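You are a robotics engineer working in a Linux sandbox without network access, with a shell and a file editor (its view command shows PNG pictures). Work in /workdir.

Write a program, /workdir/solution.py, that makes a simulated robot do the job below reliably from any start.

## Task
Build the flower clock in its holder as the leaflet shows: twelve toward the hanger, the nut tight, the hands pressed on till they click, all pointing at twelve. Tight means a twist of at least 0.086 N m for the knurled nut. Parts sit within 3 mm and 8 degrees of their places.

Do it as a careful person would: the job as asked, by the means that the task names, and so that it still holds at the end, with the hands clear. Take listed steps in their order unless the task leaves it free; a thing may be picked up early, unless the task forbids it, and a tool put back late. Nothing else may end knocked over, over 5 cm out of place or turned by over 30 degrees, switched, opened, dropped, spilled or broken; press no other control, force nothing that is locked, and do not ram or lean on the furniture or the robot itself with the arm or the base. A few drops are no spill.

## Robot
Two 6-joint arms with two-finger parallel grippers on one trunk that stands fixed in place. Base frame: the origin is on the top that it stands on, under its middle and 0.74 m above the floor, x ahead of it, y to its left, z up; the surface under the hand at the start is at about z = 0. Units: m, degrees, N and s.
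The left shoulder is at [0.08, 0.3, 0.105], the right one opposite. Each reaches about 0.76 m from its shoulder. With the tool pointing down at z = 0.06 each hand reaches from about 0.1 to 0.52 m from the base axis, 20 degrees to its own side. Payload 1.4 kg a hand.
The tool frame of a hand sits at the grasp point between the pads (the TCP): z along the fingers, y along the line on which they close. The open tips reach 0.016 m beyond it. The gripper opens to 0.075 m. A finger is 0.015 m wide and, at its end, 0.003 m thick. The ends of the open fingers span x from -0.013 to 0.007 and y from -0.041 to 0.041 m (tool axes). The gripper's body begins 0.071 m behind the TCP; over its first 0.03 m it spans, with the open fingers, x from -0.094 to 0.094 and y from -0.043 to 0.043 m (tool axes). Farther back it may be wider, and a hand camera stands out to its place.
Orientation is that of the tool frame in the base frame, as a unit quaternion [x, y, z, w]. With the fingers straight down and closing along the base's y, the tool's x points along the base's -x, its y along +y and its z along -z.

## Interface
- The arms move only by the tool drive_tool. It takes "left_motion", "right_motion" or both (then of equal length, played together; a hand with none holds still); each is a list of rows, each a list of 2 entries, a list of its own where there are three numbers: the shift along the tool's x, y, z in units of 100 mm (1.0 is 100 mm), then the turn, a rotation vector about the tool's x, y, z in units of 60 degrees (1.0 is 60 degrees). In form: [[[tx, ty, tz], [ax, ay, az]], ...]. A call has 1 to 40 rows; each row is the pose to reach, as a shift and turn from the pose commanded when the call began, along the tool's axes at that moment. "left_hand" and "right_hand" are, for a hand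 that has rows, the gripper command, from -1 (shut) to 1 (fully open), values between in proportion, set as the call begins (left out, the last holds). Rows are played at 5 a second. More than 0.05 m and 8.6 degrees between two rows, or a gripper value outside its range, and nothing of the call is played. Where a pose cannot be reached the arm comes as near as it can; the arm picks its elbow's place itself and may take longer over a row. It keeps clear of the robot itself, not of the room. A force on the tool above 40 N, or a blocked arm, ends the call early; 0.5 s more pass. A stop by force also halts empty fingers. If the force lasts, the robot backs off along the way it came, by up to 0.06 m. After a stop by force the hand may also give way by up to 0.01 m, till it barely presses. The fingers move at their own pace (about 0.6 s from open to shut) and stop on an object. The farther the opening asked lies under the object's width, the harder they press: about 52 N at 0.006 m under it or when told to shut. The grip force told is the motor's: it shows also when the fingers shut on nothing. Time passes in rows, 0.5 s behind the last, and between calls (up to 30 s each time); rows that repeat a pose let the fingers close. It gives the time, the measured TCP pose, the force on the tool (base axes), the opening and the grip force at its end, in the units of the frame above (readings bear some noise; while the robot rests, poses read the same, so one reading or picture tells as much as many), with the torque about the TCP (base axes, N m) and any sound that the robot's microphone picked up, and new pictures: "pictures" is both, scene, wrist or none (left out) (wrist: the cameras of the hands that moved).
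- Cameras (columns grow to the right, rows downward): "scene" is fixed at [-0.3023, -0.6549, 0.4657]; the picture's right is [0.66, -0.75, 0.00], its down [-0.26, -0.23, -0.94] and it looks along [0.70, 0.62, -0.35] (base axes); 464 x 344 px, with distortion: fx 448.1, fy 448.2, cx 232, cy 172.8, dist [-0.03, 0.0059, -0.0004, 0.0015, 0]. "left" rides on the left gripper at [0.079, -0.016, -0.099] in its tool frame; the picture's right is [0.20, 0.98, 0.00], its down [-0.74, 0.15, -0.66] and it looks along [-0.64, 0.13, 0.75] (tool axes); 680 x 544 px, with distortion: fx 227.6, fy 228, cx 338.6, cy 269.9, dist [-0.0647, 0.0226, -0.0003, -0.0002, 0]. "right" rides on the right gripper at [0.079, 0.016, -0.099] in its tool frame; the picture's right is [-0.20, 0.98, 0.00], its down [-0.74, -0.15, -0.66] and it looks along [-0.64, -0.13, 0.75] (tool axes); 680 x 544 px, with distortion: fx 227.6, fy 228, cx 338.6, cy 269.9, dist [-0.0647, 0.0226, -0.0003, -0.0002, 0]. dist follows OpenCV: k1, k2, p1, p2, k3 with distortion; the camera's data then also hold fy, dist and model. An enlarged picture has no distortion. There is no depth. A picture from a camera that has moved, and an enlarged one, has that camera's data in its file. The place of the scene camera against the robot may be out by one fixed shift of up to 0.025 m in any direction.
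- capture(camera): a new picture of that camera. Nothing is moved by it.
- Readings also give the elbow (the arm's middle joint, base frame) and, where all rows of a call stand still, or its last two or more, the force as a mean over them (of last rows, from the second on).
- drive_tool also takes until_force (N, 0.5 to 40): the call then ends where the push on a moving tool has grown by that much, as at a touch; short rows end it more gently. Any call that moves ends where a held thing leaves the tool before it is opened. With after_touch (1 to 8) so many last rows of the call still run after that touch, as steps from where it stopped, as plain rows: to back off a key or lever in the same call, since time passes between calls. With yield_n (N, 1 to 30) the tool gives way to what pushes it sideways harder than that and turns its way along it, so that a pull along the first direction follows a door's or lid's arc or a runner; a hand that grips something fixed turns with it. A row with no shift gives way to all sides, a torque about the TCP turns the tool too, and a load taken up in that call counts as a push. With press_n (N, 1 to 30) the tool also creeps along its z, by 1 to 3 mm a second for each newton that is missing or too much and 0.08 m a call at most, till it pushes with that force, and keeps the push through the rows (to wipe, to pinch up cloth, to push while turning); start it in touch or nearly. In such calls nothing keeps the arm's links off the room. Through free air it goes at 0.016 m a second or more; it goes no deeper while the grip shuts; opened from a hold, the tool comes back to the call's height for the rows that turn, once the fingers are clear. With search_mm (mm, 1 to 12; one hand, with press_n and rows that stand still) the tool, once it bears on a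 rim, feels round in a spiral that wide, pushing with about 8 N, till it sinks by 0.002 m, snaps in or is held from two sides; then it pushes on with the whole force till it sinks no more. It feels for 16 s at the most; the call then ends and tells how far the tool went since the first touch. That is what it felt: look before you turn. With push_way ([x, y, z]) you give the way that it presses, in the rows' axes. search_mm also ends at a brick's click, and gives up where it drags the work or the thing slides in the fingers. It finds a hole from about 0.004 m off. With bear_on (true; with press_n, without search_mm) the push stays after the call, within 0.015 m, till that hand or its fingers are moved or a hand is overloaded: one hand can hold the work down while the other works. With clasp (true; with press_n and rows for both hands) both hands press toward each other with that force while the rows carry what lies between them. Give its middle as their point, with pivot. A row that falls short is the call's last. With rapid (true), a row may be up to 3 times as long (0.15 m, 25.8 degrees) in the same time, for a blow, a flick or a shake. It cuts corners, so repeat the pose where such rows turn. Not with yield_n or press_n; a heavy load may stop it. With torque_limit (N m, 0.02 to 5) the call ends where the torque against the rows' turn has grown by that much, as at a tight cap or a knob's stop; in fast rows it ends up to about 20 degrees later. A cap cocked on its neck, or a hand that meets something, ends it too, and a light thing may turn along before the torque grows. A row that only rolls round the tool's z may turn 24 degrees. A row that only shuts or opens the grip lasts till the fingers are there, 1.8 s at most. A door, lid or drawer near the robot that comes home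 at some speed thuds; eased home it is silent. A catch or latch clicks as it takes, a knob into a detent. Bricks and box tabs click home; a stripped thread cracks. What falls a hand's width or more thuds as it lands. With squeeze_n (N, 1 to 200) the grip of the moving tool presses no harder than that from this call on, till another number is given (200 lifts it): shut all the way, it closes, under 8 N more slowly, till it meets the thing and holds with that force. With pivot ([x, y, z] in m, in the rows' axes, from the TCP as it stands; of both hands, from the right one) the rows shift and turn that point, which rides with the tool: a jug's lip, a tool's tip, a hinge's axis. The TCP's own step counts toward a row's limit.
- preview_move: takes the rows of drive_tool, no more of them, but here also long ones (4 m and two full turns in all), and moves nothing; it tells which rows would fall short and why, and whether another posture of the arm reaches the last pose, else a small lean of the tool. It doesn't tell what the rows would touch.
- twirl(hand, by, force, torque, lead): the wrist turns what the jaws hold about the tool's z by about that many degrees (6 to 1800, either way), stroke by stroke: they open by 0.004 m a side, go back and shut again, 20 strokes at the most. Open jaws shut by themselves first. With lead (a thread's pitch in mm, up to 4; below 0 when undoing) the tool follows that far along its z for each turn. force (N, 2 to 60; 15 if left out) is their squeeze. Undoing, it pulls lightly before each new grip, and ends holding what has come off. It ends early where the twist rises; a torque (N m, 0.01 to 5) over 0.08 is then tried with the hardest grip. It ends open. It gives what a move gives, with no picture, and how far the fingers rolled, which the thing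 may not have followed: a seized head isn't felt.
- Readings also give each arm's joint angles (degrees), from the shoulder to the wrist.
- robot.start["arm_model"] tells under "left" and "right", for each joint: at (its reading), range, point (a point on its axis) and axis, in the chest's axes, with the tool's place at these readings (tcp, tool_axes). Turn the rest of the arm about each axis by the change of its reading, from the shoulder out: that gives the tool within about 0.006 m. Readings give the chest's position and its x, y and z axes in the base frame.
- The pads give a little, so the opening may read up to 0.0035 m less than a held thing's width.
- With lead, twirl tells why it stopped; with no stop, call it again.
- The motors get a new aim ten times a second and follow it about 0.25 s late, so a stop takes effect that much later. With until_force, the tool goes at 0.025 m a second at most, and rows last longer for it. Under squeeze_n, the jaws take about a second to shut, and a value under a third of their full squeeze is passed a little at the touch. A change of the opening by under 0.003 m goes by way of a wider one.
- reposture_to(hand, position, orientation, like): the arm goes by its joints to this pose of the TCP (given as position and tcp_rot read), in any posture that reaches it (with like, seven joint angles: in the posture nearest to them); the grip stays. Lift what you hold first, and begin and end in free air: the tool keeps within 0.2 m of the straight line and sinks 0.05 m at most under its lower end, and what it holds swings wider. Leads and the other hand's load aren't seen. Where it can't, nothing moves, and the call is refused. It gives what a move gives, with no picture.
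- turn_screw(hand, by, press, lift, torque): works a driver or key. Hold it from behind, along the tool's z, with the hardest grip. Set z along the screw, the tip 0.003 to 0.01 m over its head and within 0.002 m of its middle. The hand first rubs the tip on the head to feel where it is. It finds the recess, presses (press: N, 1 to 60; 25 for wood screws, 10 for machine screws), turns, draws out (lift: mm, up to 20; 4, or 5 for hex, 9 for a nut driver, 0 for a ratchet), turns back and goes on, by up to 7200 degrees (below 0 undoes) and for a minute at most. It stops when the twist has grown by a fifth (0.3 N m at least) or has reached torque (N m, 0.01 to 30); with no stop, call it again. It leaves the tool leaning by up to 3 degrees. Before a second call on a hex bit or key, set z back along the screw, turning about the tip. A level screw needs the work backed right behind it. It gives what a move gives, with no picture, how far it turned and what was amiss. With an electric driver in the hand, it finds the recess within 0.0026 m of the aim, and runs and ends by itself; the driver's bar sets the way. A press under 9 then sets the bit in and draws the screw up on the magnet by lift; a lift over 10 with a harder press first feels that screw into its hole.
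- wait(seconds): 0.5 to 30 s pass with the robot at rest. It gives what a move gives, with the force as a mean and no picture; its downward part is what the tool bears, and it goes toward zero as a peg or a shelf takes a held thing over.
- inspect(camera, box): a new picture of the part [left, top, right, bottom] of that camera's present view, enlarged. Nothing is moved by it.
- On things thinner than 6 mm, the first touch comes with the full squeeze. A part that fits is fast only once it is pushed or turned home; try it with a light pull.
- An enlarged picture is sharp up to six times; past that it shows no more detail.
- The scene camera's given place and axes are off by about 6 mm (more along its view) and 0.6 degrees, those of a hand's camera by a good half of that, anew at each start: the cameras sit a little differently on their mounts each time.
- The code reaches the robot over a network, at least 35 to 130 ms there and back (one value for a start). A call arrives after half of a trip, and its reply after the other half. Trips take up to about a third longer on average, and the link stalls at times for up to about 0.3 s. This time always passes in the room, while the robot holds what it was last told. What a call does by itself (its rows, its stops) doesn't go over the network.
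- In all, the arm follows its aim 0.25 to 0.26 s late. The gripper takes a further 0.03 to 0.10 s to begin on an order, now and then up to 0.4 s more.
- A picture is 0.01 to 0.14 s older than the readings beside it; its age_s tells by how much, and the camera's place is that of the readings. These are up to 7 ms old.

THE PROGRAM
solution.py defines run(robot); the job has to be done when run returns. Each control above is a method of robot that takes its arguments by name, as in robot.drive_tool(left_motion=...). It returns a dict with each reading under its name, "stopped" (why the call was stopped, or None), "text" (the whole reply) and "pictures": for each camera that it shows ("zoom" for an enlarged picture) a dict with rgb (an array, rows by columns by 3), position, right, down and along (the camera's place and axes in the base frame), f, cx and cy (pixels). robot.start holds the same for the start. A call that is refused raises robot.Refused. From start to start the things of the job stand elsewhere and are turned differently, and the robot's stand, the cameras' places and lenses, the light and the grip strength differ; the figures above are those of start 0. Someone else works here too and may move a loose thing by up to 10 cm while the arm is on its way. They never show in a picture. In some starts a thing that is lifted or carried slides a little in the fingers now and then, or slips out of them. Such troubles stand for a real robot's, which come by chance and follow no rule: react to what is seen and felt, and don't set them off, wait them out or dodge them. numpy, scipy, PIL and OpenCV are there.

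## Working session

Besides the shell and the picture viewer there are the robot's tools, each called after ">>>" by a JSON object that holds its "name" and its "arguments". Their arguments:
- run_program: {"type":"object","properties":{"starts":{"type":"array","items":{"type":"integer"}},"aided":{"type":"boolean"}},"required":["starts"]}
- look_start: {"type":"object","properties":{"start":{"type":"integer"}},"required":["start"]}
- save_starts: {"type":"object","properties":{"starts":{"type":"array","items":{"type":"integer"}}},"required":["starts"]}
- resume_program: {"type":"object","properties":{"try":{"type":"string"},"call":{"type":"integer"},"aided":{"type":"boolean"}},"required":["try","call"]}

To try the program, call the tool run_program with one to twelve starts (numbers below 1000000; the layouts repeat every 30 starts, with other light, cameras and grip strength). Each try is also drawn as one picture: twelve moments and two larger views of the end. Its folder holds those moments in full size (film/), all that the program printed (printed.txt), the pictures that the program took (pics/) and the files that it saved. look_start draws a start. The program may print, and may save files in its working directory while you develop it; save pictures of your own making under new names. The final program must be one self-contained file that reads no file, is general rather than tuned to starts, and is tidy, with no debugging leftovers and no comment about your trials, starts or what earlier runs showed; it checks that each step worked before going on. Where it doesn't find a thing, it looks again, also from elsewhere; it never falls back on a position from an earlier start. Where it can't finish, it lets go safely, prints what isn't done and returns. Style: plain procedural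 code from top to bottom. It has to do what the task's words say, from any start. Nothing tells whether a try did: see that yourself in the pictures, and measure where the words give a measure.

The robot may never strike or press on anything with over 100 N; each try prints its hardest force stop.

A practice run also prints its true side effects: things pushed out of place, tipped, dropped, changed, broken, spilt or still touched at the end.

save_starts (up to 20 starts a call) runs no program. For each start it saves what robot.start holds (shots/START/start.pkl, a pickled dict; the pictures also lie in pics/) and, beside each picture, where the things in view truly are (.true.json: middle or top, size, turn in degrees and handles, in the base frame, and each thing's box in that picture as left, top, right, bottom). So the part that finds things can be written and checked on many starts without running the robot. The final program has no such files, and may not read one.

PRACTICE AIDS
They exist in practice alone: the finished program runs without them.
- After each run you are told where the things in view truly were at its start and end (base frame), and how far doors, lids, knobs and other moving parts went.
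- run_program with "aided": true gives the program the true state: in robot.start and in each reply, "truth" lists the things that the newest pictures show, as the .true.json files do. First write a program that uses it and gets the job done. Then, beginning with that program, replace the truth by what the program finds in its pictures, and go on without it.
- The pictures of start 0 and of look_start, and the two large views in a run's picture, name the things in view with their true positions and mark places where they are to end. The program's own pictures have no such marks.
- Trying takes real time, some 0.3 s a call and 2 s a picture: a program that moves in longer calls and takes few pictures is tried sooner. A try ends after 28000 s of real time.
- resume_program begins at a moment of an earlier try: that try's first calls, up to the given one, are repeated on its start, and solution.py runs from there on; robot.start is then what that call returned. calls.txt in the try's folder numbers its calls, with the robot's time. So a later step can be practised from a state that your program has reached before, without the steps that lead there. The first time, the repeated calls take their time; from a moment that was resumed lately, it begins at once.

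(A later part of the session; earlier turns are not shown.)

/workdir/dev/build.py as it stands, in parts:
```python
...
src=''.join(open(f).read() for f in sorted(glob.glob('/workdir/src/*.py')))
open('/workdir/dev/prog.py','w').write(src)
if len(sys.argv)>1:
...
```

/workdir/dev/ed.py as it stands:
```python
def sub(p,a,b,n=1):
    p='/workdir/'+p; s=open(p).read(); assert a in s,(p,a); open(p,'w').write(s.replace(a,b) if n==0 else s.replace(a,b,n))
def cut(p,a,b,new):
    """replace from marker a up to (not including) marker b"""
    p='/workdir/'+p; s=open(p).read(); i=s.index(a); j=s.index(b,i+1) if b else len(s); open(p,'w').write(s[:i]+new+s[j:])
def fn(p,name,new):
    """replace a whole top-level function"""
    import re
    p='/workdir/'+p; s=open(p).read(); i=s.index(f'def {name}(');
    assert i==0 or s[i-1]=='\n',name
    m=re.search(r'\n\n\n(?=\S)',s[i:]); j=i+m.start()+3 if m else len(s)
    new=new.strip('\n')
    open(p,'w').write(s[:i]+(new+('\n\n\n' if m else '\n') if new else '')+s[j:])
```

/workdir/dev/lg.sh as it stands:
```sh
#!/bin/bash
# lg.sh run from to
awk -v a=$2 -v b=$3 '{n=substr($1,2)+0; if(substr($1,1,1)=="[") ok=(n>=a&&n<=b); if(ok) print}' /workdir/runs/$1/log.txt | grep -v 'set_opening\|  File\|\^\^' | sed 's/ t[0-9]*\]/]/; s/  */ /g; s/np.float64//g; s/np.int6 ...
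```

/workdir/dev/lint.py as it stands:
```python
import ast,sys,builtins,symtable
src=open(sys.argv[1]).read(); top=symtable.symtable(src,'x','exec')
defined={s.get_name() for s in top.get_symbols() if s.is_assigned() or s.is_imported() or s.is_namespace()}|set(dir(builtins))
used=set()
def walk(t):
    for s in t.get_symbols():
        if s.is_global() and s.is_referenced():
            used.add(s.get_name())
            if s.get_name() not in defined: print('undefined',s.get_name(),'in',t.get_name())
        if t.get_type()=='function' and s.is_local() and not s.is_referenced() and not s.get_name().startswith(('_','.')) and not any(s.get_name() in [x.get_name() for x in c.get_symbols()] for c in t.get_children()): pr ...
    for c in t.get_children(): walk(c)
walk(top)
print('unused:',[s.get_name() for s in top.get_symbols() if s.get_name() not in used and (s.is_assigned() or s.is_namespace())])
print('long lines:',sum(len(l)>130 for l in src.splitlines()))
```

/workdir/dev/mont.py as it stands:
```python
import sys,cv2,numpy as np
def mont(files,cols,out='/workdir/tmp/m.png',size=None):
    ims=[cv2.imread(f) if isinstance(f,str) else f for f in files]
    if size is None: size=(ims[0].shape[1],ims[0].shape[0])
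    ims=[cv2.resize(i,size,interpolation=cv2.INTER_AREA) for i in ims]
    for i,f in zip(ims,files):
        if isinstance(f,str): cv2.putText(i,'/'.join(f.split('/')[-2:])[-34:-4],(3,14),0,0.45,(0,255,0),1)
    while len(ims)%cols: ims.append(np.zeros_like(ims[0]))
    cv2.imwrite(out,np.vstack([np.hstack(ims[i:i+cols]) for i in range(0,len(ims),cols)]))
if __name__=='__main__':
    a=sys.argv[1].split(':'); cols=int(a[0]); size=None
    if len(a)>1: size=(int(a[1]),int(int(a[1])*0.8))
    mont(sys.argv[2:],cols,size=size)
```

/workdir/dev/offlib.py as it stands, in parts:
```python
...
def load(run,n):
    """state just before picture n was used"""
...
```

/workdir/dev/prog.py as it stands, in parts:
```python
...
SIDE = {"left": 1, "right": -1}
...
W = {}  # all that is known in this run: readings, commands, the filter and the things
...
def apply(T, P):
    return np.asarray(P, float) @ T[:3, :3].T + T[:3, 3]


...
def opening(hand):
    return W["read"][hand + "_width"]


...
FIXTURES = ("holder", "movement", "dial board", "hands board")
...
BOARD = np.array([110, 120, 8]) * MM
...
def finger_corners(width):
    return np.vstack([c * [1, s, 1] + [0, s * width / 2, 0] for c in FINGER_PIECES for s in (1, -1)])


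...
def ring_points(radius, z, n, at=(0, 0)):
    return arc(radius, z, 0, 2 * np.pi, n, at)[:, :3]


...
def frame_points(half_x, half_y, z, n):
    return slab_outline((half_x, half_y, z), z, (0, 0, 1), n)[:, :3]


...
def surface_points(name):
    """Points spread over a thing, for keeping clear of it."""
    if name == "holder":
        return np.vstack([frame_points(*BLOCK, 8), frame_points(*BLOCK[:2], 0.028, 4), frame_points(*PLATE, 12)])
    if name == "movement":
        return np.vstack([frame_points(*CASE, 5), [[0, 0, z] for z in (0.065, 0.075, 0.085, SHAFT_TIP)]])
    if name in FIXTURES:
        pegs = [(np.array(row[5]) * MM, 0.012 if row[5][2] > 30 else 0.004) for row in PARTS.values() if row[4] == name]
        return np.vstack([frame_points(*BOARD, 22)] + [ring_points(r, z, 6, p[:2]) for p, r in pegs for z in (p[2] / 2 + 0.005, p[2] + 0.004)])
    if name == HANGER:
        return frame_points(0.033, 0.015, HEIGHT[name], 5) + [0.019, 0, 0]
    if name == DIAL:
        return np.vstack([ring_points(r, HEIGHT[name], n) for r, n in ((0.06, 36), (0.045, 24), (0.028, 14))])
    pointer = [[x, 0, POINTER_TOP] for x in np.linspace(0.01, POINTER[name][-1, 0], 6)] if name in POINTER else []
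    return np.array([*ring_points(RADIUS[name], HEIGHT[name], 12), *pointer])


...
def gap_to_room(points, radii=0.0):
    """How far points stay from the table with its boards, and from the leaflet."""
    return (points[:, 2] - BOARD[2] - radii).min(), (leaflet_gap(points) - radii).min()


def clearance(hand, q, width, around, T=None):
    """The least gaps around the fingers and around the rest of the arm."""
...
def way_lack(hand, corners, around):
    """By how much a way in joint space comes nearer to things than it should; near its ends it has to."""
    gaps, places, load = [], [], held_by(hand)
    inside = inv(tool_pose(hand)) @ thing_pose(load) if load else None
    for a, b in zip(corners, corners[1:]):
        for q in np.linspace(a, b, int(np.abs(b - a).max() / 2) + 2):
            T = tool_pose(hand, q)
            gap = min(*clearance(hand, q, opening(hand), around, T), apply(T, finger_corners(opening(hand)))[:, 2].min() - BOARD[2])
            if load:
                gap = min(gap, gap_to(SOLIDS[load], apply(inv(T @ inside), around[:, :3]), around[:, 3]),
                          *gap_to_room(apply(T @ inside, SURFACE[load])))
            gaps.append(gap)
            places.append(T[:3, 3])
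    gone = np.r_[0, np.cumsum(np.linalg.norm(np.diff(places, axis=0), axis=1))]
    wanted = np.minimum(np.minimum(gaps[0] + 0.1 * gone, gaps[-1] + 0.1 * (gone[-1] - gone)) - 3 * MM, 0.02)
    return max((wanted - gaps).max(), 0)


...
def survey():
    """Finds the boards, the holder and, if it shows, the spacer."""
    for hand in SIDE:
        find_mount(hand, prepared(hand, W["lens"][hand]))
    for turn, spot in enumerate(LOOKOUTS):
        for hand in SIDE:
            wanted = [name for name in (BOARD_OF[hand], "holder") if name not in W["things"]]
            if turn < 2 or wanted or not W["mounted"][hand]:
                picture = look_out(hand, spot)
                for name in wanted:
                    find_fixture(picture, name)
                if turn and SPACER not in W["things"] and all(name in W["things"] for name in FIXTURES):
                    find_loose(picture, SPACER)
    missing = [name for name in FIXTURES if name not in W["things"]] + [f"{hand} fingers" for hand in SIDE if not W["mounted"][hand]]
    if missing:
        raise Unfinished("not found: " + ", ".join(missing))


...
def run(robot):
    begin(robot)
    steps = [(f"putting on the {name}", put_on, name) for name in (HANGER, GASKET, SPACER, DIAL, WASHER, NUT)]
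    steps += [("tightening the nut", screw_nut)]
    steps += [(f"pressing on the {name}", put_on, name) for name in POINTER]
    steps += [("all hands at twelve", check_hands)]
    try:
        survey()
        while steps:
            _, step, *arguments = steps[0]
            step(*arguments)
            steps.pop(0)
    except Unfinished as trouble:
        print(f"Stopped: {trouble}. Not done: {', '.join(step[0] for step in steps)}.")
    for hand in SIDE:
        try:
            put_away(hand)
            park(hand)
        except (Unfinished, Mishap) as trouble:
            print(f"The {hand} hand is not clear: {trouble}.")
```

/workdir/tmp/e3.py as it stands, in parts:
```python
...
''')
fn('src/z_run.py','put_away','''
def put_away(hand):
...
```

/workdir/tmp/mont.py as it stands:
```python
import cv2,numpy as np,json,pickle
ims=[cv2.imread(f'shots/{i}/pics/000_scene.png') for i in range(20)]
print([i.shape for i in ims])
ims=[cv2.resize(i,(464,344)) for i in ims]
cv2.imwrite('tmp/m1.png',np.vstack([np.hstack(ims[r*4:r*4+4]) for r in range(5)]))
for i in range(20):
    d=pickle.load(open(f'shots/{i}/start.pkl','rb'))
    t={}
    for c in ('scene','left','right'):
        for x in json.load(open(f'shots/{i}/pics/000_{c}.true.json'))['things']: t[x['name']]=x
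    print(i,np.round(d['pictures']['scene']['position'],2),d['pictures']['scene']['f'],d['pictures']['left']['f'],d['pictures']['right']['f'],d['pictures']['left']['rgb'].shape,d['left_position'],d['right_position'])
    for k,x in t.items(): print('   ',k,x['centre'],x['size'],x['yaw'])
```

```bash
cd /workdir; bash dev/lg.sh 023_start137 125 200 190 | grep -v ' pic ' | head -50; awk 'length>130{print FILENAME": "FNR": "length}' src/*.py
```

```text
[127] move L -> miss[ 0.24 -1.03 -2.51] rot[ 0.06 0.22 -0.02] 
[127] lift L -> 
[129] study L gasket -> True 
[129] let_go L gasket -> xyz[ 0.03 -0.04 57.1 ] yaw-45.6 tilt0.2 
[129] TRUTH gasket: c[355. 90. 58.] z[0.057, 0.06] yaw-137.0 tilt0 
[129] STEP gasket xyz[ 0.03 -0.04 57.1 ] yaw-45.6 tilt0.2 ''
[129] TRUTH gasket: c[355. 90. 58.] z[0.057, 0.06] yaw-137.0 tilt0 
[129] choose_top_grip spacer -> R lean20 yaw45 worth0.99 
[129] choose_top_grip spacer -> R lean10 yaw-15 worth1.17 
[132] travel L -> 
[135] travel R -> 
[137] study R spacer -> True 
[138] move R -> miss[ 0.1 -2.33 -0.8 ] rot[-0.02 0.33 0.05] 
[140] study R spacer -> True 
[141] move R -> miss[ 0.78 0.67 -0.6 ] rot[0.17 0.26 0.15] 
[142] study R spacer -> True 
[143] trim R -> True miss[0.42 0.31 0.3 ] 
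[143] close_in R spacer -> True miss[0.42 0.31 0.3 ] 
[146] study R spacer -> True 
[147] move R -> miss[-0.53 -0.43 -0.2 ] rot[-0.12 0.31 -0.08] spac xyz[ -12.42 -275.03 27.26] yaw-0.6 tilt0.6 inhand[ 0.99 0.11 20.41] spin-45 w37.5
[147] lift R -> spac xyz[ -12.42 -275.03 27.26] yaw-0.6 tilt0.6 inhand[ 0.99 0.11 20.41] spin-45 w37.5
[147] choose_top_grip spacer -> L lean10 yaw-45 worth1.20 spac xyz[ -12.42 -275.03 27.26] yaw-0.6 tilt0.6 inhand[ 0.99 0.11 20.41] spin-45 w37.5
[147] free_spot R spacer -> [190. 133.83] yaw0 spac xyz[ -12.42 -275.03 27.26] yaw-0.6 tilt0.6 inhand[ 0.99 0.11 20.41] spin-45 w37.5
[152] travel R -> spac xyz[-177.1 44.65 28.76] yaw-0.2 tilt0.4 inhand[ 0.99 0.11 20.41] spin-45 w37.5
[154] move R -> miss[ 1.39 -1.29 -1.53] rot[0.33 0.15 0.21] spac xyz[-173.68 40.44 3.29] yaw-1.1 tilt0.2 inhand[ 1. 0.11 20.4 ] spin-44 w37.5
[158] sink R -> False dz2.8 lag[-0.06 1.66 0.1 -0.14 0.11 -0.01] spac xyz[-174.75 39.72 -0.36] yaw-1.0 tilt0.8 inhand[ 1. 0.11 20.4 ] spin-44 w37.5
[161] move R -> miss[ 0.84 -1.29 -5.75] rot[0.47 0.77 0.14] 
[161] lift R -> 
[161] set_down R spacer (14 calls) -> 
[161] RETRY the spacer has slid too far in the fingers
[161] choose_top_grip spacer -> L lean10 yaw-45 worth1.20 
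[161] choose_top_grip spacer -> R lean10 yaw75 worth1.20 
[165] travel R -> 
[168] travel L -> 
[170] study L spacer -> True 
[171] move L -> miss[ 0.3 0.94 -1.71] rot[-0.09 0.53 -0.31] 
[173] study L spacer -> True 
[174] move L -> miss[-1.14 1.62 -1.31] rot[ 0.02 0.9 -0.07] 
[175] study L spacer -> True 
[181] trim L -> False miss[-0.92 1.23 -0.52] 
[181] close_in L spacer -> True miss[-0.92 1.23 -0.52] 
[184] study L spacer -> True 
[185] move L -> miss[0.06 0.35 0.78] rot[-0.01 0.22 -0. ] spac xyz[-172.92 38.91 20.58] yaw-0.9 tilt0.8 inhand[-1.42 0.53 19.25] spin45 w39.1
[185] lift L -> spac xyz[-172.92 38.91 20.58] yaw-0.9 tilt0.8 inhand[-1.42 0.53 19.25] spin45 w39.1
[190] travel L -> spac xyz[ 2.73 3.42 107.65] yaw14.8 tilt4.3 inhand[-1.42 0.53 19.25] spin45 w39.1
[192] study_shaft spacer -> True spac xyz[ 3.31 2.27 107.9 ] yaw14.1 tilt3.9 inhand[-1.53 0.53 19.31] spin44 w39.1
[194] trim L -> True miss[-0.14 -0.55 0.35] spac xyz[ -0.18 -0.56 108.25] yaw13.9 tilt3.6 inhand[-1.53 0.53 19.31] spin44 w39.1
[199] sink L -> True dz-0.6 lag[-0.09 0.89 -0.02 -0.07 -0.05 0.06] spac xyz[-0.97 0.06 83.86] yaw13.8 tilt0.6 inhand[-1.53 0.53 19.31] spin44 w39.1
src/e_plan.py: 13: 143
src/e_plan.py: 103: 132
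src/f_tasks.py: 39: 133
```

```bash
cd /workdir; ls shots | head -40 | tr '\n' ' '; ls shots/0 shots/0/pics 2>/dev/null | head -20; python3 - <<'E'
import json,glob,collections,numpy as np
D=collections.defaultdict(dict)
for f in glob.glob('/workdir/shots/*/**/*.true.json',recursive=True):
    s=int(f.split('/')[3])
    j=json.load(open(f))
    L=j if isinstance(j,list) else j.get('things',j)
    for t in L:
        D[t['name']][s]=t
for n,d in D.items():
    try:
        c=np.array([t.get('centre',t.get('top')) for t in d.values()]); y=[t.get('yaw',0) for t in d.values()]
        print(f"{n:22s} n={len(d)} x {c[:,0].min():.3f}..{c[:,0].max():.3f} y {c[:,1].min():.3f}..{c[:,1].max():.3f} yaw {min(y)}..{max(y)}")
    except Exception as e: print(n,e)
E
```

```text
0 1 10 11 12 13 14 15 16 17 18 19 2 3 4 5 6 7 8 9 shots/0:
pics
start.pkl

shots/0/pics:
000_left.json
000_left.png
000_left.true.json
000_right.json
000_right.png
000_right.true.json
000_scene.json
000_scene.png
000_scene.true.json
steel hanger           n=20 x 0.226..0.364 y 0.301..0.586 yaw -127.0..-55.0
rubber gasket          n=20 x 0.317..0.453 y 0.285..0.604 yaw -127.0..-55.0
dial spacer            n=20 x 0.124..0.470 y -0.403..0.112 yaw -156.0..166.0
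flowered dial          n=20 x 0.223..0.349 y 0.178..0.474 yaw -127.0..-55.0
brass washer           n=16 x 0.304..0.399 y -0.306..-0.042 yaw -122.0..-67.0
knurled nut            n=18 x 0.220..0.339 y -0.303..0.015 yaw -122.0..-67.0
hour hand              n=19 x 0.258..0.368 y -0.359..-0.037 yaw -122.0..-67.0
minute hand            n=20 x 0.266..0.376 y -0.419..-0.096 yaw -122.0..-67.0
second hand            n=20 x 0.243..0.379 y -0.479..-0.156 yaw -122.0..-67.0
hands board            n=20 x 0.295..0.400 y -0.391..-0.064 yaw -122.0..-67.0
dial board             n=20 x 0.275..0.377 y 0.231..0.518 yaw -127.0..-55.0
clock movement         n=19 x 0.305..0.355 y -0.060..0.190 yaw -90.0..-90.0
clock holder           n=20 x 0.305..0.355 y -0.060..0.190 yaw -90.0..-90.0
clock leaflet          n=19 x 0.562..0.636 y -0.068..0.249 yaw -96.0..-85.0
cd spindle             n=20 x 0.575..0.625 y -0.680..-0.430 yaw 90.0..90.0
disc board             n=1 x 0.485..0.485 y -0.225..-0.225 yaw -90.0..-90.0
cork block             n=12 x 0.565..0.615 y 0.560..0.660 yaw -102.0..-102.0
```

```bash
cd /workdir; for r in runs/01[5-9]_* runs/02*; do s=$(grep -h 'MISHAP\|RETRY\|UNFINISHED' $r/log.txt 2>/dev/null | sed 's/^\[[0-9]* t[0-9]*\] //' | grep -v '^MISHAP' | tr '\n' ';' | cut -c1-260); e=$(grep -c 'END' $r/log.txt 2>/dev/null); echo "$(basename $r) end=$e $s"; done | grep -v 'end=1 $'
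```

```text
015_start0 end=0 
016_start0 end=0 
016_start1 end=0 
016_start14 end=0 
016_start2 end=0 
016_start3 end=0 
016_start4 end=0 
016_start5 end=0 
016_start9 end=0 
017_start30 end=0 
017_start31 end=0 
017_start32 end=0 
017_start33 end=0 
017_start34 end=0 
017_start35 end=0 
017_start36 end=0 
017_start38 end=0 
017_start39 end=0 
017_start40 end=0 
017_start43 end=0 
017_start44 end=0 
018_start62 end=1 UNFINISHED the hour hand won't sit as it should;
018_start63 end=1 UNFINISHED the hour hand won't sit as it should;
018_start65 end=1 UNFINISHED the second hand won't sit as it should;
018_start68 end=1 UNFINISHED the hour hand won't sit as it should;
018_start69 end=1 UNFINISHED there is no way to grip the dial spacer;
018_start73 end=1 UNFINISHED the flowered dial is nowhere to be seen;
018_start76 end=1 UNFINISHED the right arm has no clear way;
019_start63 end=1 UNFINISHED the right arm can't reach where it has to go;
019_start65 end=1 UNFINISHED the minute hand won't go onto the shaft;
019_start68 end=1 UNFINISHED the hour hand won't go onto the shaft;
019_start69 end=1 UNFINISHED the hour hand won't go onto the shaft;
019_start72 end=1 UNFINISHED the hour hand won't go onto the shaft;
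019_start73 end=1 UNFINISHED the minute hand won't go onto the shaft;
019_start75 end=1 UNFINISHED the second hand won't go onto the shaft;
020_start72 end=0 
021_start92 end=1 UNFINISHED the left arm can't reach where it has to go;
021_start95 end=1 UNFINISHED the minute hand has clicked on askew;
021_start99 end=1 UNFINISHED the right arm has no clear way;
022_start125 end=1 UNFINISHED the second hand won't go onto the shaft;UNFINISHED there is no place for the second hand;
022_start99 end=1 UNFINISHED the minute hand won't go onto the shaft;
023_start121 end=1 RETRY the dial spacer is not where it was;RETRY the brass washer needs another grip;UNFINISHED the minute hand has shifted;
023_start137 end=1 RETRY the dial spacer has slid too far in the fingers;
023_start152 end=1 RETRY the hour hand has slid too far in the fingers;
023_start155 end=1 UNFINISHED the minute hand has shifted;
023_start159 end=1 UNFINISHED the minute hand has shifted;
023_start185 end=1 UNFINISHED the minute hand has shifted;
023_start189 end=1 UNFINISHED the minute hand has shifted;
```

```bash
cd /workdir; for r in runs/01[5-9]_* runs/02*; do s=$(grep -h 'MISHAP' $r/log.txt 2>/dev/null | sed 's/^\[\([0-9]*\) t[0-9]*\] MISHAP/\1/' | tr '\n' ';' | cut -c1-260); [ -n "$s" ] && echo "$(basename $r) $s"; done; echo; grep -l 'left the tool\|thud' runs/0*/log.txt | head -20; ls runs | wc -l
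```

```text
016_start1 290 the dial spacer slipped out of the fingers;
016_start4 37 the fingers missed the steel hanger;56 the fingers missed the steel hanger;73 the fingers missed the steel hanger;
017_start30 187 the dial spacer was missed by the fingers;245 the dial spacer is not where it was;303 the dial spacer is not where it was;
017_start34 144 the dial spacer was missed by the fingers;186 the dial spacer was missed by the fingers;229 the dial spacer was missed by the fingers;
017_start40 287 the brass washer slipped out of the fingers;326 the brass washer is not where it was;343 the brass washer is not where it was;
017_start43 782 the hour hand is not on its seat;
018_start69 152 dial spacer is not where it was;
018_start73 209 flowered dial is not where it was;281 flowered dial is not where it was;308 flowered dial is not where it was;
018_start76 106 rubber gasket slipped out of the fingers;
021_start90 37 steel hanger slipped out of the fingers;351 knurled nut slipped out of the fingers;
022_start104 194 dial spacer is not where it was;
022_start129 603 minute hand was missed by the fingers;778 second hand was missed by the fingers;
023_start121 139 dial spacer is not where it was;

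runs/015_start0/log.txt
runs/016_start1/log.txt
runs/017_start38/log.txt
runs/017_start40/log.txt
runs/017_start43/log.txt
runs/018_start76/log.txt
runs/021_start90/log.txt
102
```

```bash
cd /workdir; python3 - <<'E'
import sys; sys.path.insert(0,'/workdir/dev')
from ed import *
sub('src/e_plan.py','''        return np.vstack([frame_points(*BOARD, 22)] + [ring_points(r, z, 6, p[:2]) for p, r in pegs for z in (p[2] / 2 + 0.005, p[2] + 0.004)])''',
'''        rings = [ring_points(r, z, 6, p[:2]) for p, r in pegs for z in (p[2] / 2 + 0.005, p[2] + 0.004)]
        return np.vstack([frame_points(*BOARD, 22), *rings])''',1)
sub('src/e_plan.py','''            gap = min(*clearance(hand, q, opening(hand), around, T), apply(T, finger_corners(opening(hand)))[:, 2].min() - BOARD[2])''',
'''            gap = min(*clearance(hand, q, opening(hand), around, T), gap_to_room(apply(T, finger_corners(opening(hand))))[0])''',1)
sub('src/f_tasks.py','''    missing = [name for name in FIXTURES if name not in W["things"]] + [f"{hand} fingers" for hand in SIDE if not W["mounted"][hand]]
''','''    missing = [name for name in FIXTURES if name not in W["things"]]
    missing += [f"{hand} fingers" for hand in SIDE if not W["mounted"][hand]]
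''',1)
sub('src/z_run.py','''    except Unfinished as trouble:''','''    except (Unfinished, robot.Refused) as trouble:''',1)
sub('src/z_run.py','''        except (Unfinished, Mishap) as trouble:''','''        except (Unfinished, Mishap, robot.Refused) as trouble:''',1)
E
python3 dev/build.py final; python3 dev/lint.py dev/prog.py | grep -v 'unused local'; grep -n '#' solution.py | grep -v '# -----' | cut -c1-190; python3 -m pyflakes solution.py 2>&1 | head
```

```text
built 2347 lines
unused: ['solids_of', 'surface_points', 'run']
long lines: 0
20:W = {}  # all that is known in this run: readings, commands, the filter and the things
187:# Per arm: joint offsets, sag under load, place of the foot, place of the tool, and a part that
188:# holds only near the posture in which it was seen.
344:# A part's origin is the middle of its hole's lower end; its x points to twelve.
345:# radius, height, radius of the hole if its edge shows well, height of the seat on the clock, board, place on it (all mm)
360:# Half of a pointer's outline as (length, half width), and the height of its upper face
367:HANGER_CORNERS = np.array([[40, 3, 12.15], [-6, 7, 8.15], [-6, -7, 8.15], [40, -3, 12.15]]) * MM  # x, y, radius
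369:# Steps of the movement's shaft: radius, foot, top
375:# Corners of a finger: tool x, distance behind its pad, tool z
889:SEARCH_BAND = {"dial board": (0.12, 0.64), "holder": (-0.2, 0.3), "hands board": (-0.52, 0.04)}  # along y
1054:SHOULDER_STIFFNESS = 1.4  # N m for a degree
1055:SMALLEST_STEP = np.array([0.1, 0.2, 0.2, 0.12, 0.1, 0.15])  # what a sticking joint can be moved by
1486:# How far the finger tips reach below a part
1489:PINCH_RADIUS = 0.04  # how near the finger tips come to the dial's middle
1490:DIAL_RELEASE = 0.073  # the height at which the dial is let go
1635:GRIPPERS_APART = 0.195  # the robot refuses to bring the two axes much nearer
1636:WORKING_DEPTH = 0.045  # how far the watched hand must be free to go down
1679:# Where a hand goes to look: heading of the arm toward the middle, distance from its foot, turn of the hand toward the middle
1804:        if apply(tool_pose(hand), point)[2] < goal[2] - MM:  # a stretched arm goes down in finer steps than up
1917:    if name in POINTER:  # the hubs look alike, so an outline may be matched to the hub below
2032:    if pressed and W["clicked"] is None:  # a click that falls between two calls isn't heard
2142:SNUG, TIGHT = 0.1, 0.125  # N m at which a stroke ends
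2143:DIAL_LEAD = 2.5  # degrees by which the nut drags the dial along as it is tightened
python3.13: No module named pyflakes
```

```bash
cd /workdir; mkdir -p bak/024 && cp src/*.py solution.py bak/024/
```

```text
(no output)
```

>>> {"name": "run_program", "arguments": {"starts": [20,21,22,23,24,25,26,27,28,29]}}

```text
start 20: the program ran to its end; ended at 1013 s after 759 calls; force stops 0; side effects: none; picture: runs/024_start20/film.png
truly, at the start (base frame, m): steel hanger middle [0.288, 0.346, 0.021], turned -71.0 degrees; rubber gasket middle [0.393, 0.382, 0.021], turned -71.0 degrees; dial spacer middle [0.419, -0.187, 0.012], turned 14.0 degrees; flowered dial middle [0.334, 0.229, 0.064], turned -71.0 degrees; brass washer middle [0.318, -0.172, 0.021], turned -83.0 degrees; knurled nut middle [0.259, -0.18, 0.024], turned -83.0 degrees; hour hand middle [0.294, -0.231, 0.023], turned -83.0 degrees; minute hand middle [0.309, -0.29, 0.023], turned -83.0 degrees; second hand middle [0.318, -0.349, 0.023], turned -83.0 degrees; dial board middle [0.351, 0.288, 0.034], turned -71.0 degrees; hands board middle [0.329, -0.257, 0.012], turned -83.0 degrees; clock movement middle [0.355, 0.04, 0.067], turned -90.0 degrees; clock holder middle [0.355, 0.04, 0.024], turned -90.0 degrees; clock leaflet middle [0.629, 0.05, 0.133], turned -88.0 degrees; cd spindle middle [0.625, -0.58, 0.043], turned 90.0 degrees; cork block middle [0.615, 0.66, 0.018], turned -102.0 degrees
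truly, at the end (base frame, m): flowered dial middle [0.355, 0.04, 0.068], turned -87.0 degrees; brass washer middle [0.355, 0.04, 0.07], turned -43.0 degrees; knurled nut middle [0.355, 0.04, 0.074], turned -93.0 degrees; hour hand middle [0.368, 0.04, 0.082], turned -89.0 degrees; minute hand middle [0.375, 0.04, 0.088], turned -89.0 degrees; second hand middle [0.377, 0.04, 0.093], turned -89.0 degrees; hands board middle [0.329, -0.256, 0.012], turned -83.0 degrees; dial board middle [0.351, 0.288, 0.034], turned -71.0 degrees

start 21: the program ran to its end; ended at 974 s after 690 calls; force stops 0; side effects: none; picture: runs/024_start21/film.png
truly, at the start (base frame, m): steel hanger middle [0.333, 0.318, 0.021], turned -94.0 degrees; rubber gasket middle [0.444, 0.311, 0.021], turned -94.0 degrees; dial spacer middle [0.2, -0.076, 0.004], turned -109.0 degrees; flowered dial middle [0.331, 0.193, 0.064], turned -94.0 degrees; brass washer middle [0.388, -0.232, 0.021], turned -113.0 degrees; knurled nut middle [0.333, -0.208, 0.024], turned -113.0 degrees; hour hand middle [0.337, -0.27, 0.023], turned -113.0 degrees; minute hand middle [0.321, -0.328, 0.023], turned -113.0 degrees; second hand middle [0.299, -0.384, 0.023], turned -113.0 degrees; dial board middle [0.369, 0.241, 0.034], turned -94.0 degrees; hands board middle [0.355, -0.31, 0.012], turned -113.0 degrees; clock movement middle [0.355, -0.01, 0.067], turned -90.0 degrees; clock holder middle [0.355, -0.01, 0.024], turned -90.0 degrees; clock leaflet middle [0.632, -0.061, 0.133], turned -92.0 degrees; cork block middle [0.615, 0.61, 0.018], turned -102.0 degrees; cd spindle middle [0.625, -0.63, 0.043], turned 90.0 degrees
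truly, at the end (base frame, m): flowered dial middle [0.355, -0.01, 0.068], turned -92.0 degrees; brass washer middle [0.355, -0.01, 0.069], turned -77.0 degrees; knurled nut middle [0.355, -0.01, 0.074], turned -137.0 degrees; hour hand middle [0.368, -0.011, 0.082], turned -91.0 degrees; minute hand middle [0.375, -0.011, 0.088], turned -91.0 degrees; second hand middle [0.377, -0.011, 0.093], turned -91.0 degrees; hands board middle [0.355, -0.31, 0.012], turned -113.0 degrees; dial board middle [0.369, 0.241, 0.034], turned -94.0 degrees

start 22: the program ran to its end; ended at 270 s after 265 calls; force stops 0; side effects: none; picture: runs/024_start22/film.png
truly, at the start (base frame, m): steel hanger middle [0.344, 0.269, 0.021], turned -89.0 degrees; rubber gasket middle [0.455, 0.271, 0.021], turned -89.0 degrees; dial spacer middle [0.433, -0.364, 0.012], turned -33.0 degrees; flowered dial middle [0.352, 0.144, 0.064], turned -89.0 degrees; brass washer middle [0.353, -0.256, 0.021], turned -97.0 degrees; knurled nut middle [0.294, -0.249, 0.024], turned -97.0 degrees; hour hand middle [0.315, -0.307, 0.023], turned -97.0 degrees; minute hand middle [0.315, -0.367, 0.023], turned -97.0 degrees; second hand middle [0.309, -0.427, 0.023], turned -97.0 degrees; hands board middle [0.343, -0.34, 0.012], turned -97.0 degrees; dial board middle [0.386, 0.195, 0.034], turned -89.0 degrees; clock movement middle [0.355, -0.06, 0.067], turned -90.0 degrees; clock holder middle [0.355, -0.06, 0.024], turned -90.0 degrees; clock leaflet middle [0.614, 0.013, 0.133], turned -89.0 degrees; cork block middle [0.615, 0.56, 0.018], turned -102.0 degrees
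truly, at the end (base frame, m): steel hanger middle [0.373, -0.059, 0.057], turned -90.0 degrees; rubber gasket middle [0.354, -0.059, 0.058], turned -119.0 degrees; dial spacer middle [0.433, -0.364, 0.012], turned -33.0 degrees; flowered dial middle [0.352, 0.144, 0.064], turned -89.0 degrees; brass washer middle [0.353, -0.256, 0.021], turned -97.0 degrees; knurled nut middle [0.294, -0.249, 0.024], turned -97.0 degrees; hour hand middle [0.315, -0.307, 0.023], turned -97.0 degrees; minute hand middle [0.315, -0.367, 0.023], turned -97.0 degrees; second hand middle [0.309, -0.427, 0.023], turned -97.0 degrees; hands board middle [0.343, -0.34, 0.012], turned -97.0 degrees; dial board middle [0.386, 0.195, 0.034], turned -89.0 degrees
Trying again: the rubber gasket is not on its seat.
Stopped: the rubber gasket is nowhere to be seen. Not done: putting on the rubber gasket, putting on the dial spacer, putting on the flowered dial, putting on the brass washer, putting on the knurled nut, tightening the nut, pressing on the hour hand, pressing on the minute hand, pressing on the second hand, all hands at twelve.

start 23: the program ran to its end; ended at 601 s after 487 calls; force stops 0; side effects: none; picture: runs/024_start23/film.png
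truly, at the start (base frame, m): steel hanger middle [0.278, 0.436, 0.021], turned -55.0 degrees; rubber gasket middle [0.369, 0.499, 0.021], turned -55.0 degrees; dial spacer middle [0.338, -0.048, 0.004], turned 88.0 degrees; flowered dial middle [0.355, 0.337, 0.064], turned -55.0 degrees; brass washer middle [0.36, -0.165, 0.021], turned -113.0 degrees; knurled nut middle [0.304, -0.142, 0.024], turned -113.0 degrees; hour hand middle [0.309, -0.204, 0.023], turned -113.0 degrees; minute hand middle [0.292, -0.262, 0.023], turned -113.0 degrees; second hand middle [0.27, -0.318, 0.023], turned -113.0 degrees; hands board middle [0.326, -0.244, 0.012], turned -113.0 degrees; dial board middle [0.355, 0.398, 0.034], turned -55.0 degrees; clock movement middle [0.355, 0.09, 0.067], turned -90.0 degrees; clock holder middle [0.355, 0.09, 0.024], turned -90.0 degrees; clock leaflet middle [0.625, 0.09, 0.133], turned -90.0 degrees; cd spindle middle [0.625, -0.53, 0.043], turned 90.0 degrees
truly, at the end (base frame, m): dial spacer middle [0.355, 0.089, 0.064], turned 103.0 degrees; flowered dial middle [0.355, 0.089, 0.068], turned -91.0 degrees; brass washer middle [0.355, 0.089, 0.07], turned -86.0 degrees; knurled nut middle [0.317, 0.015, 0.009], turned 85.0 degrees; hour hand middle [0.309, -0.204, 0.023], turned -113.0 degrees; minute hand middle [0.292, -0.262, 0.023], turned -113.0 degrees; second hand middle [0.27, -0.317, 0.023], turned -113.0 degrees; dial board middle [0.355, 0.398, 0.034], turned -55.0 degrees; hands board middle [0.327, -0.243, 0.012], turned -113.0 degrees; clock movement middle [0.355, 0.09, 0.067], turned -90.0 degrees
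Trying again: the steel hanger slipped out of the fingers.
Trying again: the knurled nut slipped out of the fingers.
Trying again: the knurled nut needs another grip.
Trying again: the knurled nut needs another grip.
Trying again: the fingers don't get round the knurled nut.
Trying again: the knurled nut needs another grip.
Stopped: the knurled nut won't sit as it should. Not done: putting on the knurled nut, tightening the nut, pressing on the hour hand, pressing on the minute hand, pressing on the second hand, all hands at twelve.

start 24: the program ran to its end; ended at 1035 s after 739 calls; force stops 0; side effects: none; picture: runs/024_start24/film.png
truly, at the start (base frame, m): steel hanger middle [0.302, 0.434, 0.021], turned -73.0 degrees; rubber gasket middle [0.408, 0.466, 0.021], turned -73.0 degrees; dial spacer middle [0.219, 0.016, 0.004], turned -60.0 degrees; flowered dial middle [0.343, 0.316, 0.064], turned -73.0 degrees; brass washer middle [0.294, -0.15, 0.021], turned -76.0 degrees; knurled nut middle [0.236, -0.165, 0.024], turned -76.0 degrees; hour hand middle [0.277, -0.211, 0.023], turned -76.0 degrees; minute hand middle [0.299, -0.268, 0.023], turned -76.0 degrees; second hand middle [0.315, -0.325, 0.023], turned -76.0 degrees; dial board middle [0.363, 0.374, 0.034], turned -73.0 degrees; hands board middle [0.315, -0.233, 0.012], turned -76.0 degrees; clock movement middle [0.355, 0.09, 0.067], turned -90.0 degrees; clock holder middle [0.355, 0.09, 0.024], turned -90.0 degrees; clock leaflet middle [0.621, 0.092, 0.133], turned -90.0 degrees; cd spindle middle [0.625, -0.53, 0.043], turned 90.0 degrees
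truly, at the end (base frame, m): flowered dial middle [0.355, 0.09, 0.068], turned -91.0 degrees; brass washer middle [0.355, 0.09, 0.07], turned -46.0 degrees; knurled nut middle [0.355, 0.09, 0.074], turned -49.0 degrees; hour hand middle [0.369, 0.089, 0.082], turned -91.0 degrees; minute hand middle [0.376, 0.089, 0.088], turned -91.0 degrees; second hand middle [0.377, 0.089, 0.093], turned -91.0 degrees; dial board middle [0.363, 0.374, 0.034], turned -73.0 degrees; hands board middle [0.314, -0.232, 0.012], turned -76.0 degrees; clock movement middle [0.355, 0.09, 0.067], turned -90.0 degrees; clock holder middle [0.355, 0.09, 0.024], turned -90.0 degrees

start 25: the program ran to its end; ended at 1119 s after 759 calls; force stops 0; side effects: none; picture: runs/024_start25/film.png
truly, at the start (base frame, m): steel hanger middle [0.294, 0.372, 0.021], turned -106.0 degrees; rubber gasket middle [0.4, 0.341, 0.021], turned -106.0 degrees; dial spacer middle [0.381, -0.075, 0.004], turned 140.0 degrees; flowered dial middle [0.265, 0.25, 0.064], turned -106.0 degrees; knurled nut middle [0.222, -0.207, 0.024], turned -91.0 degrees; minute hand middle [0.257, -0.322, 0.023], turned -91.0 degrees; second hand middle [0.257, -0.382, 0.023], turned -91.0 degrees; dial board middle [0.313, 0.289, 0.034], turned -106.0 degrees; hands board middle [0.281, -0.292, 0.012], turned -91.0 degrees; clock movement middle [0.305, 0.04, 0.067], turned -90.0 degrees; clock holder middle [0.305, 0.04, 0.024], turned -90.0 degrees; clock leaflet middle [0.574, 0.024, 0.133], turned -88.0 degrees; cd spindle middle [0.575, -0.58, 0.043], turned 90.0 degrees; cork block middle [0.565, 0.66, 0.018], turned -102.0 degrees
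truly, at the end (base frame, m): flowered dial middle [0.306, 0.04, 0.068], turned -90.0 degrees; brass washer middle [0.306, 0.04, 0.07], turned -46.0 degrees; knurled nut middle [0.305, 0.039, 0.074], turned -61.0 degrees; hour hand middle [0.319, 0.039, 0.082], turned -90.0 degrees; minute hand middle [0.326, 0.038, 0.088], turned -93.0 degrees; second hand middle [0.327, 0.04, 0.093], turned -90.0 degrees; hands board middle [0.281, -0.292, 0.012], turned -91.0 degrees; dial board middle [0.312, 0.288, 0.034], turned -106.0 degrees; cd spindle middle [0.575, -0.58, 0.043], turned 90.0 degrees; cork block middle [0.565, 0.66, 0.018], turned -102.0 degrees

start 26: the program ran to its end; ended at 440 s after 244 calls; force stops 0; side effects: none; picture: runs/024_start26/film.png
truly, at the start (base frame, m): steel hanger middle [0.208, 0.336, 0.021], turned -77.0 degrees; rubber gasket middle [0.316, 0.362, 0.021], turned -77.0 degrees; dial spacer middle [0.265, -0.183, 0.004], turned 170.0 degrees; flowered dial middle [0.243, 0.216, 0.064], turned -77.0 degrees; brass washer middle [0.304, -0.293, 0.021], turned -88.0 degrees; knurled nut middle [0.244, -0.296, 0.024], turned -88.0 degrees; hour hand middle [0.275, -0.35, 0.023], turned -88.0 degrees; minute hand middle [0.284, -0.409, 0.023], turned -88.0 degrees; second hand middle [0.288, -0.469, 0.023], turned -88.0 degrees; hands board middle [0.308, -0.378, 0.012], turned -88.0 degrees; dial board middle [0.265, 0.273, 0.034], turned -77.0 degrees; clock movement middle [0.305, -0.06, 0.067], turned -90.0 degrees; clock leaflet middle [0.568, -0.079, 0.133], turned -91.0 degrees; clock holder middle [0.305, -0.06, 0.024], turned -90.0 degrees; cork block middle [0.565, 0.56, 0.018], turned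 -102.0 degrees; cd spindle middle [0.575, -0.68, 0.043], turned 90.0 degrees
truly, at the end (base frame, m): steel hanger middle [0.321, -0.06, 0.067], turned -89.0 degrees; rubber gasket middle [0.316, 0.362, 0.021], turned -77.0 degrees; dial spacer middle [0.265, -0.183, 0.004], turned 170.0 degrees; flowered dial middle [0.243, 0.216, 0.064], turned -77.0 degrees; brass washer middle [0.304, -0.293, 0.021], turned -88.0 degrees; knurled nut middle [0.244, -0.296, 0.024], turned -88.0 degrees; hour hand middle [0.275, -0.35, 0.023], turned -88.0 degrees; minute hand middle [0.284, -0.409, 0.023], turned -88.0 degrees; second hand middle [0.288, -0.469, 0.023], turned -88.0 degrees; hands board middle [0.308, -0.378, 0.012], turned -88.0 degrees; dial board middle [0.265, 0.273, 0.034], turned -77.0 degrees; cork block middle [0.565, 0.56, 0.018], turned -102.0 degrees; clock movement middle [0.305, -0.06, 0.067], turned -90.0 degrees
Trying again: the steel hanger is not on its seat.
Stopped: the steel hanger is nowhere to be seen. Not done: putting on the steel hanger, putting on the rubber gasket, putting on the dial spacer, putting on the flowered dial, putting on the brass washer, putting on the knurled nut, tightening the nut, pressing on the hour hand, pressing on the minute hand, pressing on the second hand, all hands at twelve.

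start 27: the program ran to its end; ended at 1058 s after 764 calls; force stops 0; side effects: none; picture: runs/024_start27/film.png
truly, at the start (base frame, m): steel hanger middle [0.279, 0.466, 0.021], turned -86.0 degrees; rubber gasket middle [0.389, 0.474, 0.021], turned -86.0 degrees; dial spacer middle [0.273, -0.132, 0.012], turned 53.0 degrees; flowered dial middle [0.293, 0.342, 0.064], turned -86.0 degrees; brass washer middle [0.375, -0.115, 0.021], turned -82.0 degrees; knurled nut middle [0.315, -0.123, 0.024], turned -82.0 degrees; hour hand middle [0.351, -0.174, 0.023], turned -82.0 degrees; minute hand middle [0.365, -0.232, 0.023], turned -82.0 degrees; second hand middle [0.375, -0.292, 0.023], turned -82.0 degrees; hands board middle [0.386, -0.2, 0.012], turned -82.0 degrees; dial board middle [0.324, 0.394, 0.034], turned -86.0 degrees; clock movement middle [0.355, 0.09, 0.067], turned -90.0 degrees; clock holder middle [0.355, 0.09, 0.024], turned -90.0 degrees; clock leaflet middle [0.632, 0.068, 0.133], turned -89.0 degrees; cd spindle middle [0.625, -0.53, 0.043], turned 90.0 degrees
truly, at the end (base frame, m): flowered dial middle [0.355, 0.09, 0.068], turned -89.0 degrees; brass washer middle [0.355, 0.09, 0.07], turned -62.0 degrees; knurled nut middle [0.355, 0.09, 0.074], turned -82.0 degrees; hour hand middle [0.368, 0.09, 0.082], turned -90.0 degrees; minute hand middle [0.375, 0.09, 0.088], turned -90.0 degrees; second hand middle [0.377, 0.089, 0.093], turned -91.0 degrees; dial board middle [0.324, 0.394, 0.034], turned -86.0 degrees; hands board middle [0.386, -0.2, 0.012], turned -82.0 degrees; clock movement middle [0.355, 0.09, 0.067], turned -90.0 degrees
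Trying again: the dial spacer is not where it was.
Trying again: the fingers don't get round the brass washer.

start 28: the program ran to its end; ended at 70 s after 52 calls; force stops 0; side effects: none; picture: runs/024_start28/film.png
truly, at the start (base frame, m): steel hanger middle [0.28, 0.465, 0.021], turned -121.0 degrees; rubber gasket middle [0.376, 0.409, 0.021], turned -121.0 degrees; flowered dial middle [0.222, 0.355, 0.064], turned -121.0 degrees; brass washer middle [0.343, -0.074, 0.021], turned -97.0 degrees; knurled nut middle [0.283, -0.067, 0.024], turned -97.0 degrees; hour hand middle [0.305, -0.125, 0.023], turned -97.0 degrees; minute hand middle [0.304, -0.185, 0.023], turned -97.0 degrees; second hand middle [0.298, -0.245, 0.023], turned -97.0 degrees; dial board middle [0.277, 0.38, 0.034], turned -121.0 degrees; hands board middle [0.332, -0.159, 0.012], turned -97.0 degrees; clock movement middle [0.305, 0.09, 0.067], turned -90.0 degrees; clock holder middle [0.305, 0.09, 0.024], turned -90.0 degrees; clock leaflet middle [0.585, 0.077, 0.133], turned -90.0 degrees; cd spindle middle [0.575, -0.53, 0.043], turned 90.0 degrees
truly, at the end (base frame, m): steel hanger middle [0.282, 0.49, 0.009], turned -115.0 degrees; rubber gasket middle [0.376, 0.409, 0.021], turned -121.0 degrees; flowered dial middle [0.222, 0.355, 0.064], turned -121.0 degrees; knurled nut middle [0.283, -0.067, 0.024], turned -97.0 degrees; dial board middle [0.277, 0.38, 0.034], turned -121.0 degrees; hands board middle [0.332, -0.159, 0.012], turned -97.0 degrees; cd spindle middle [0.575, -0.53, 0.043], turned 90.0 degrees; clock movement middle [0.305, 0.09, 0.067], turned -90.0 degrees; clock holder middle [0.305, 0.09, 0.024], turned -90.0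 degrees
Trying again: the steel hanger slipped out of the fingers.
Trying again: there is no way to grip the steel hanger.
Trying again: there is no way to grip the steel hanger.
Trying again: there is no way to grip the steel hanger.
Trying again: there is no way to grip the steel hanger.
Stopped: the steel hanger won't sit as it should. Not done: putting on the steel hanger, putting on the rubber gasket, putting on the dial spacer, putting on the flowered dial, putting on the brass washer, putting on the knurled nut, tightening the nut, pressing on the hour hand, pressing on the minute hand, pressing on the second hand, all hands at twelve.

start 29: the program ran to its end; ended at 916 s after 673 calls; force stops 0; side effects: none; picture: runs/024_start29/film.png
truly, at the start (base frame, m): steel hanger middle [0.304, 0.275, 0.021], turned -107.0 degrees; rubber gasket middle [0.41, 0.242, 0.021], turned -107.0 degrees; dial spacer middle [0.168, -0.001, 0.004], turned -78.0 degrees; flowered dial middle [0.273, 0.153, 0.064], turned -107.0 degrees; brass washer middle [0.347, -0.291, 0.021], turned -100.0 degrees; knurled nut middle [0.288, -0.281, 0.024], turned -100.0 degrees; hour hand middle [0.307, -0.34, 0.023], turned -100.0 degrees; minute hand middle [0.303, -0.4, 0.023], turned -100.0 degrees; second hand middle [0.295, -0.46, 0.023], turned -100.0 degrees; hands board middle [0.333, -0.375, 0.012], turned -100.0 degrees; dial board middle [0.321, 0.191, 0.034], turned -107.0 degrees; clock movement middle [0.305, -0.06, 0.067], turned -90.0 degrees; clock holder middle [0.305, -0.06, 0.024], turned -90.0 degrees; clock leaflet middle [0.575, -0.06, 0.133], turned -90.0 degrees; cork block middle [0.565, 0.56, 0.018], turned -102.0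 degrees; cd spindle middle [0.575, -0.68, 0.043], turned 90.0 degrees
truly, at the end (base frame, m): flowered dial middle [0.305, -0.059, 0.068], turned -90.0 degrees; brass washer middle [0.305, -0.059, 0.07], turned -64.0 degrees; knurled nut middle [0.305, -0.06, 0.074], turned -75.0 degrees; hour hand middle [0.319, -0.06, 0.082], turned -90.0 degrees; minute hand middle [0.326, -0.06, 0.088], turned -90.0 degrees; second hand middle [0.327, -0.06, 0.093], turned -90.0 degrees; hands board middle [0.333, -0.375, 0.012], turned -100.0 degrees; dial board middle [0.321, 0.191, 0.034], turned -107.0 degrees; cork block middle [0.565, 0.56, 0.018], turned -102.0 degrees; clock movement middle [0.305, -0.06, 0.067], turned -91.0 degrees
```

```bash
cd /workdir; ls runs/024_start22 runs/024_start22/film; ls runs/024_start22/pics | wc -l; ls runs/024_start22/pics | sed -n '1,400p' | tr '\n' ' ' | sed 's/[0-9]*_[a-z]*\.json //g' | cut -c1-2500; echo; sed -n '95,135p' runs/024_start22/calls.txt | cut -c1-140
```

```text
runs/024_start22:
calls.txt
film
film.png
pics
printed.txt
solution.py

runs/024_start22/film:
00_0s.png
01_19s.png
02_38s.png
03_61s.png
04_78s.png
05_95s.png
06_115s.png
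07_137s.png
08_163s.png
09_204s.png
10_241s.png
11_270s.png
202
000_left.png 000_right.png 000_scene.png 004_left.png 009_right.png 014_left.png 015_zoom.png 016_zoom.png 021_right.png 022_zoom.png 030_left.png 031_zoom.png 034_left.png 035_zoom.png 037_zoom.png 044_zoom.png 052_left.png 053_zoom.png 055_left.png 056_zoom.png 064_left.png 065_zoom.png 078_zoom.png 080_zoom.png 094_left.png 095_zoom.png 104_left.png 105_zoom.png 107_left.png 108_zoom.png 110_zoom.png 118_zoom.png 126_left.png 127_zoom.png 129_left.png 130_zoom.png 140_left.png 141_zoom.png 150_zoom.png 152_zoom.png 163_left.png 164_zoom.png 173_right.png 174_zoom.png 175_zoom.png 177_zoom.png 178_zoom.png 186_left.png 187_zoom.png 188_zoom.png 189_zoom.png 190_zoom.png 199_right.png 200_zoom.png 201_zoom.png 205_right.png 206_zoom.png 207_zoom.png 208_zoom.png 209_zoom.png 214_right.png 215_zoom.png 216_zoom.png 217_zoom.png 221_right.png 222_zoom.png 223_zoom.png 224_zoom.png 225_zoom.png 230_right.png 231_zoom.png 232_zoom.png 233_zoom.png 234_zoom.png 238_right.png 239_zoom.png 240_zoom.png 241_zoom.png 246_right.png 247_zoom.png 248_zoom.png 256_left.png 257_zoom.png 261_left.png 262_zoom.png 266_left.png 267_zoom.png 268_zoom.png 269_zoom.png 274_left.png 275_zoom.png 279_left.png 280_zoom.png 281_zoom.png 283_zoom.png 287_left.png 288_zoom.png 292_left.png 293_zoom.png 294_zoom.png 296_zoom.png 

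95 93.8 s inspect
96 94.9 s drive_tool
97 95.6 s drive_tool
98 96.6 s drive_tool
99 97.4 s drive_tool
100 100.3 s drive_tool
101 100.4 s inspect
102 102.7 s drive_tool
103 103.7 s reposture_to
104 103.8 s preview_move
105 104.0 s preview_move
106 104.2 s preview_move
107 108.3 s drive_tool
108 108.3 s capture
109 108.8 s inspect
110 110.6 s drive_tool
111 110.7 s capture
112 111.3 s inspect
113 112.5 s drive_tool
114 113.2 s drive_tool
115 114.0 s drive_tool
116 115.4 s drive_tool
117 116.1 s drive_tool
118 116.9 s drive_tool
119 117.6 s drive_tool
120 118.4 s drive_tool
121 118.4 s capture
122 119.1 s inspect
123 120.2 s drive_tool
124 121.0 s drive_tool
125 122.1 s drive_tool
126 123.1 s drive_tool
127 123.8 s drive_tool
128 124.6 s drive_tool
129 125.3 s drive_tool
130 125.4 s inspect
131 127.4 s drive_tool
132 127.4 s inspect
133 128.9 s drive_tool
134 129.7 s drive_tool
135 130.4 s drive_tool
```

View /workdir/runs/024_start22/film.png

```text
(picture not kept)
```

```bash
cd /workdir; P=runs/024_start22/pics; rm -f tmp/m.png; python3 dev/mont.py 3:600 $P/141_zoom.png $P/150_zoom.png $P/152_zoom.png $P/163_left.png $P/164_zoom.png $P/174_zoom.png
```

```text
(no output)
```

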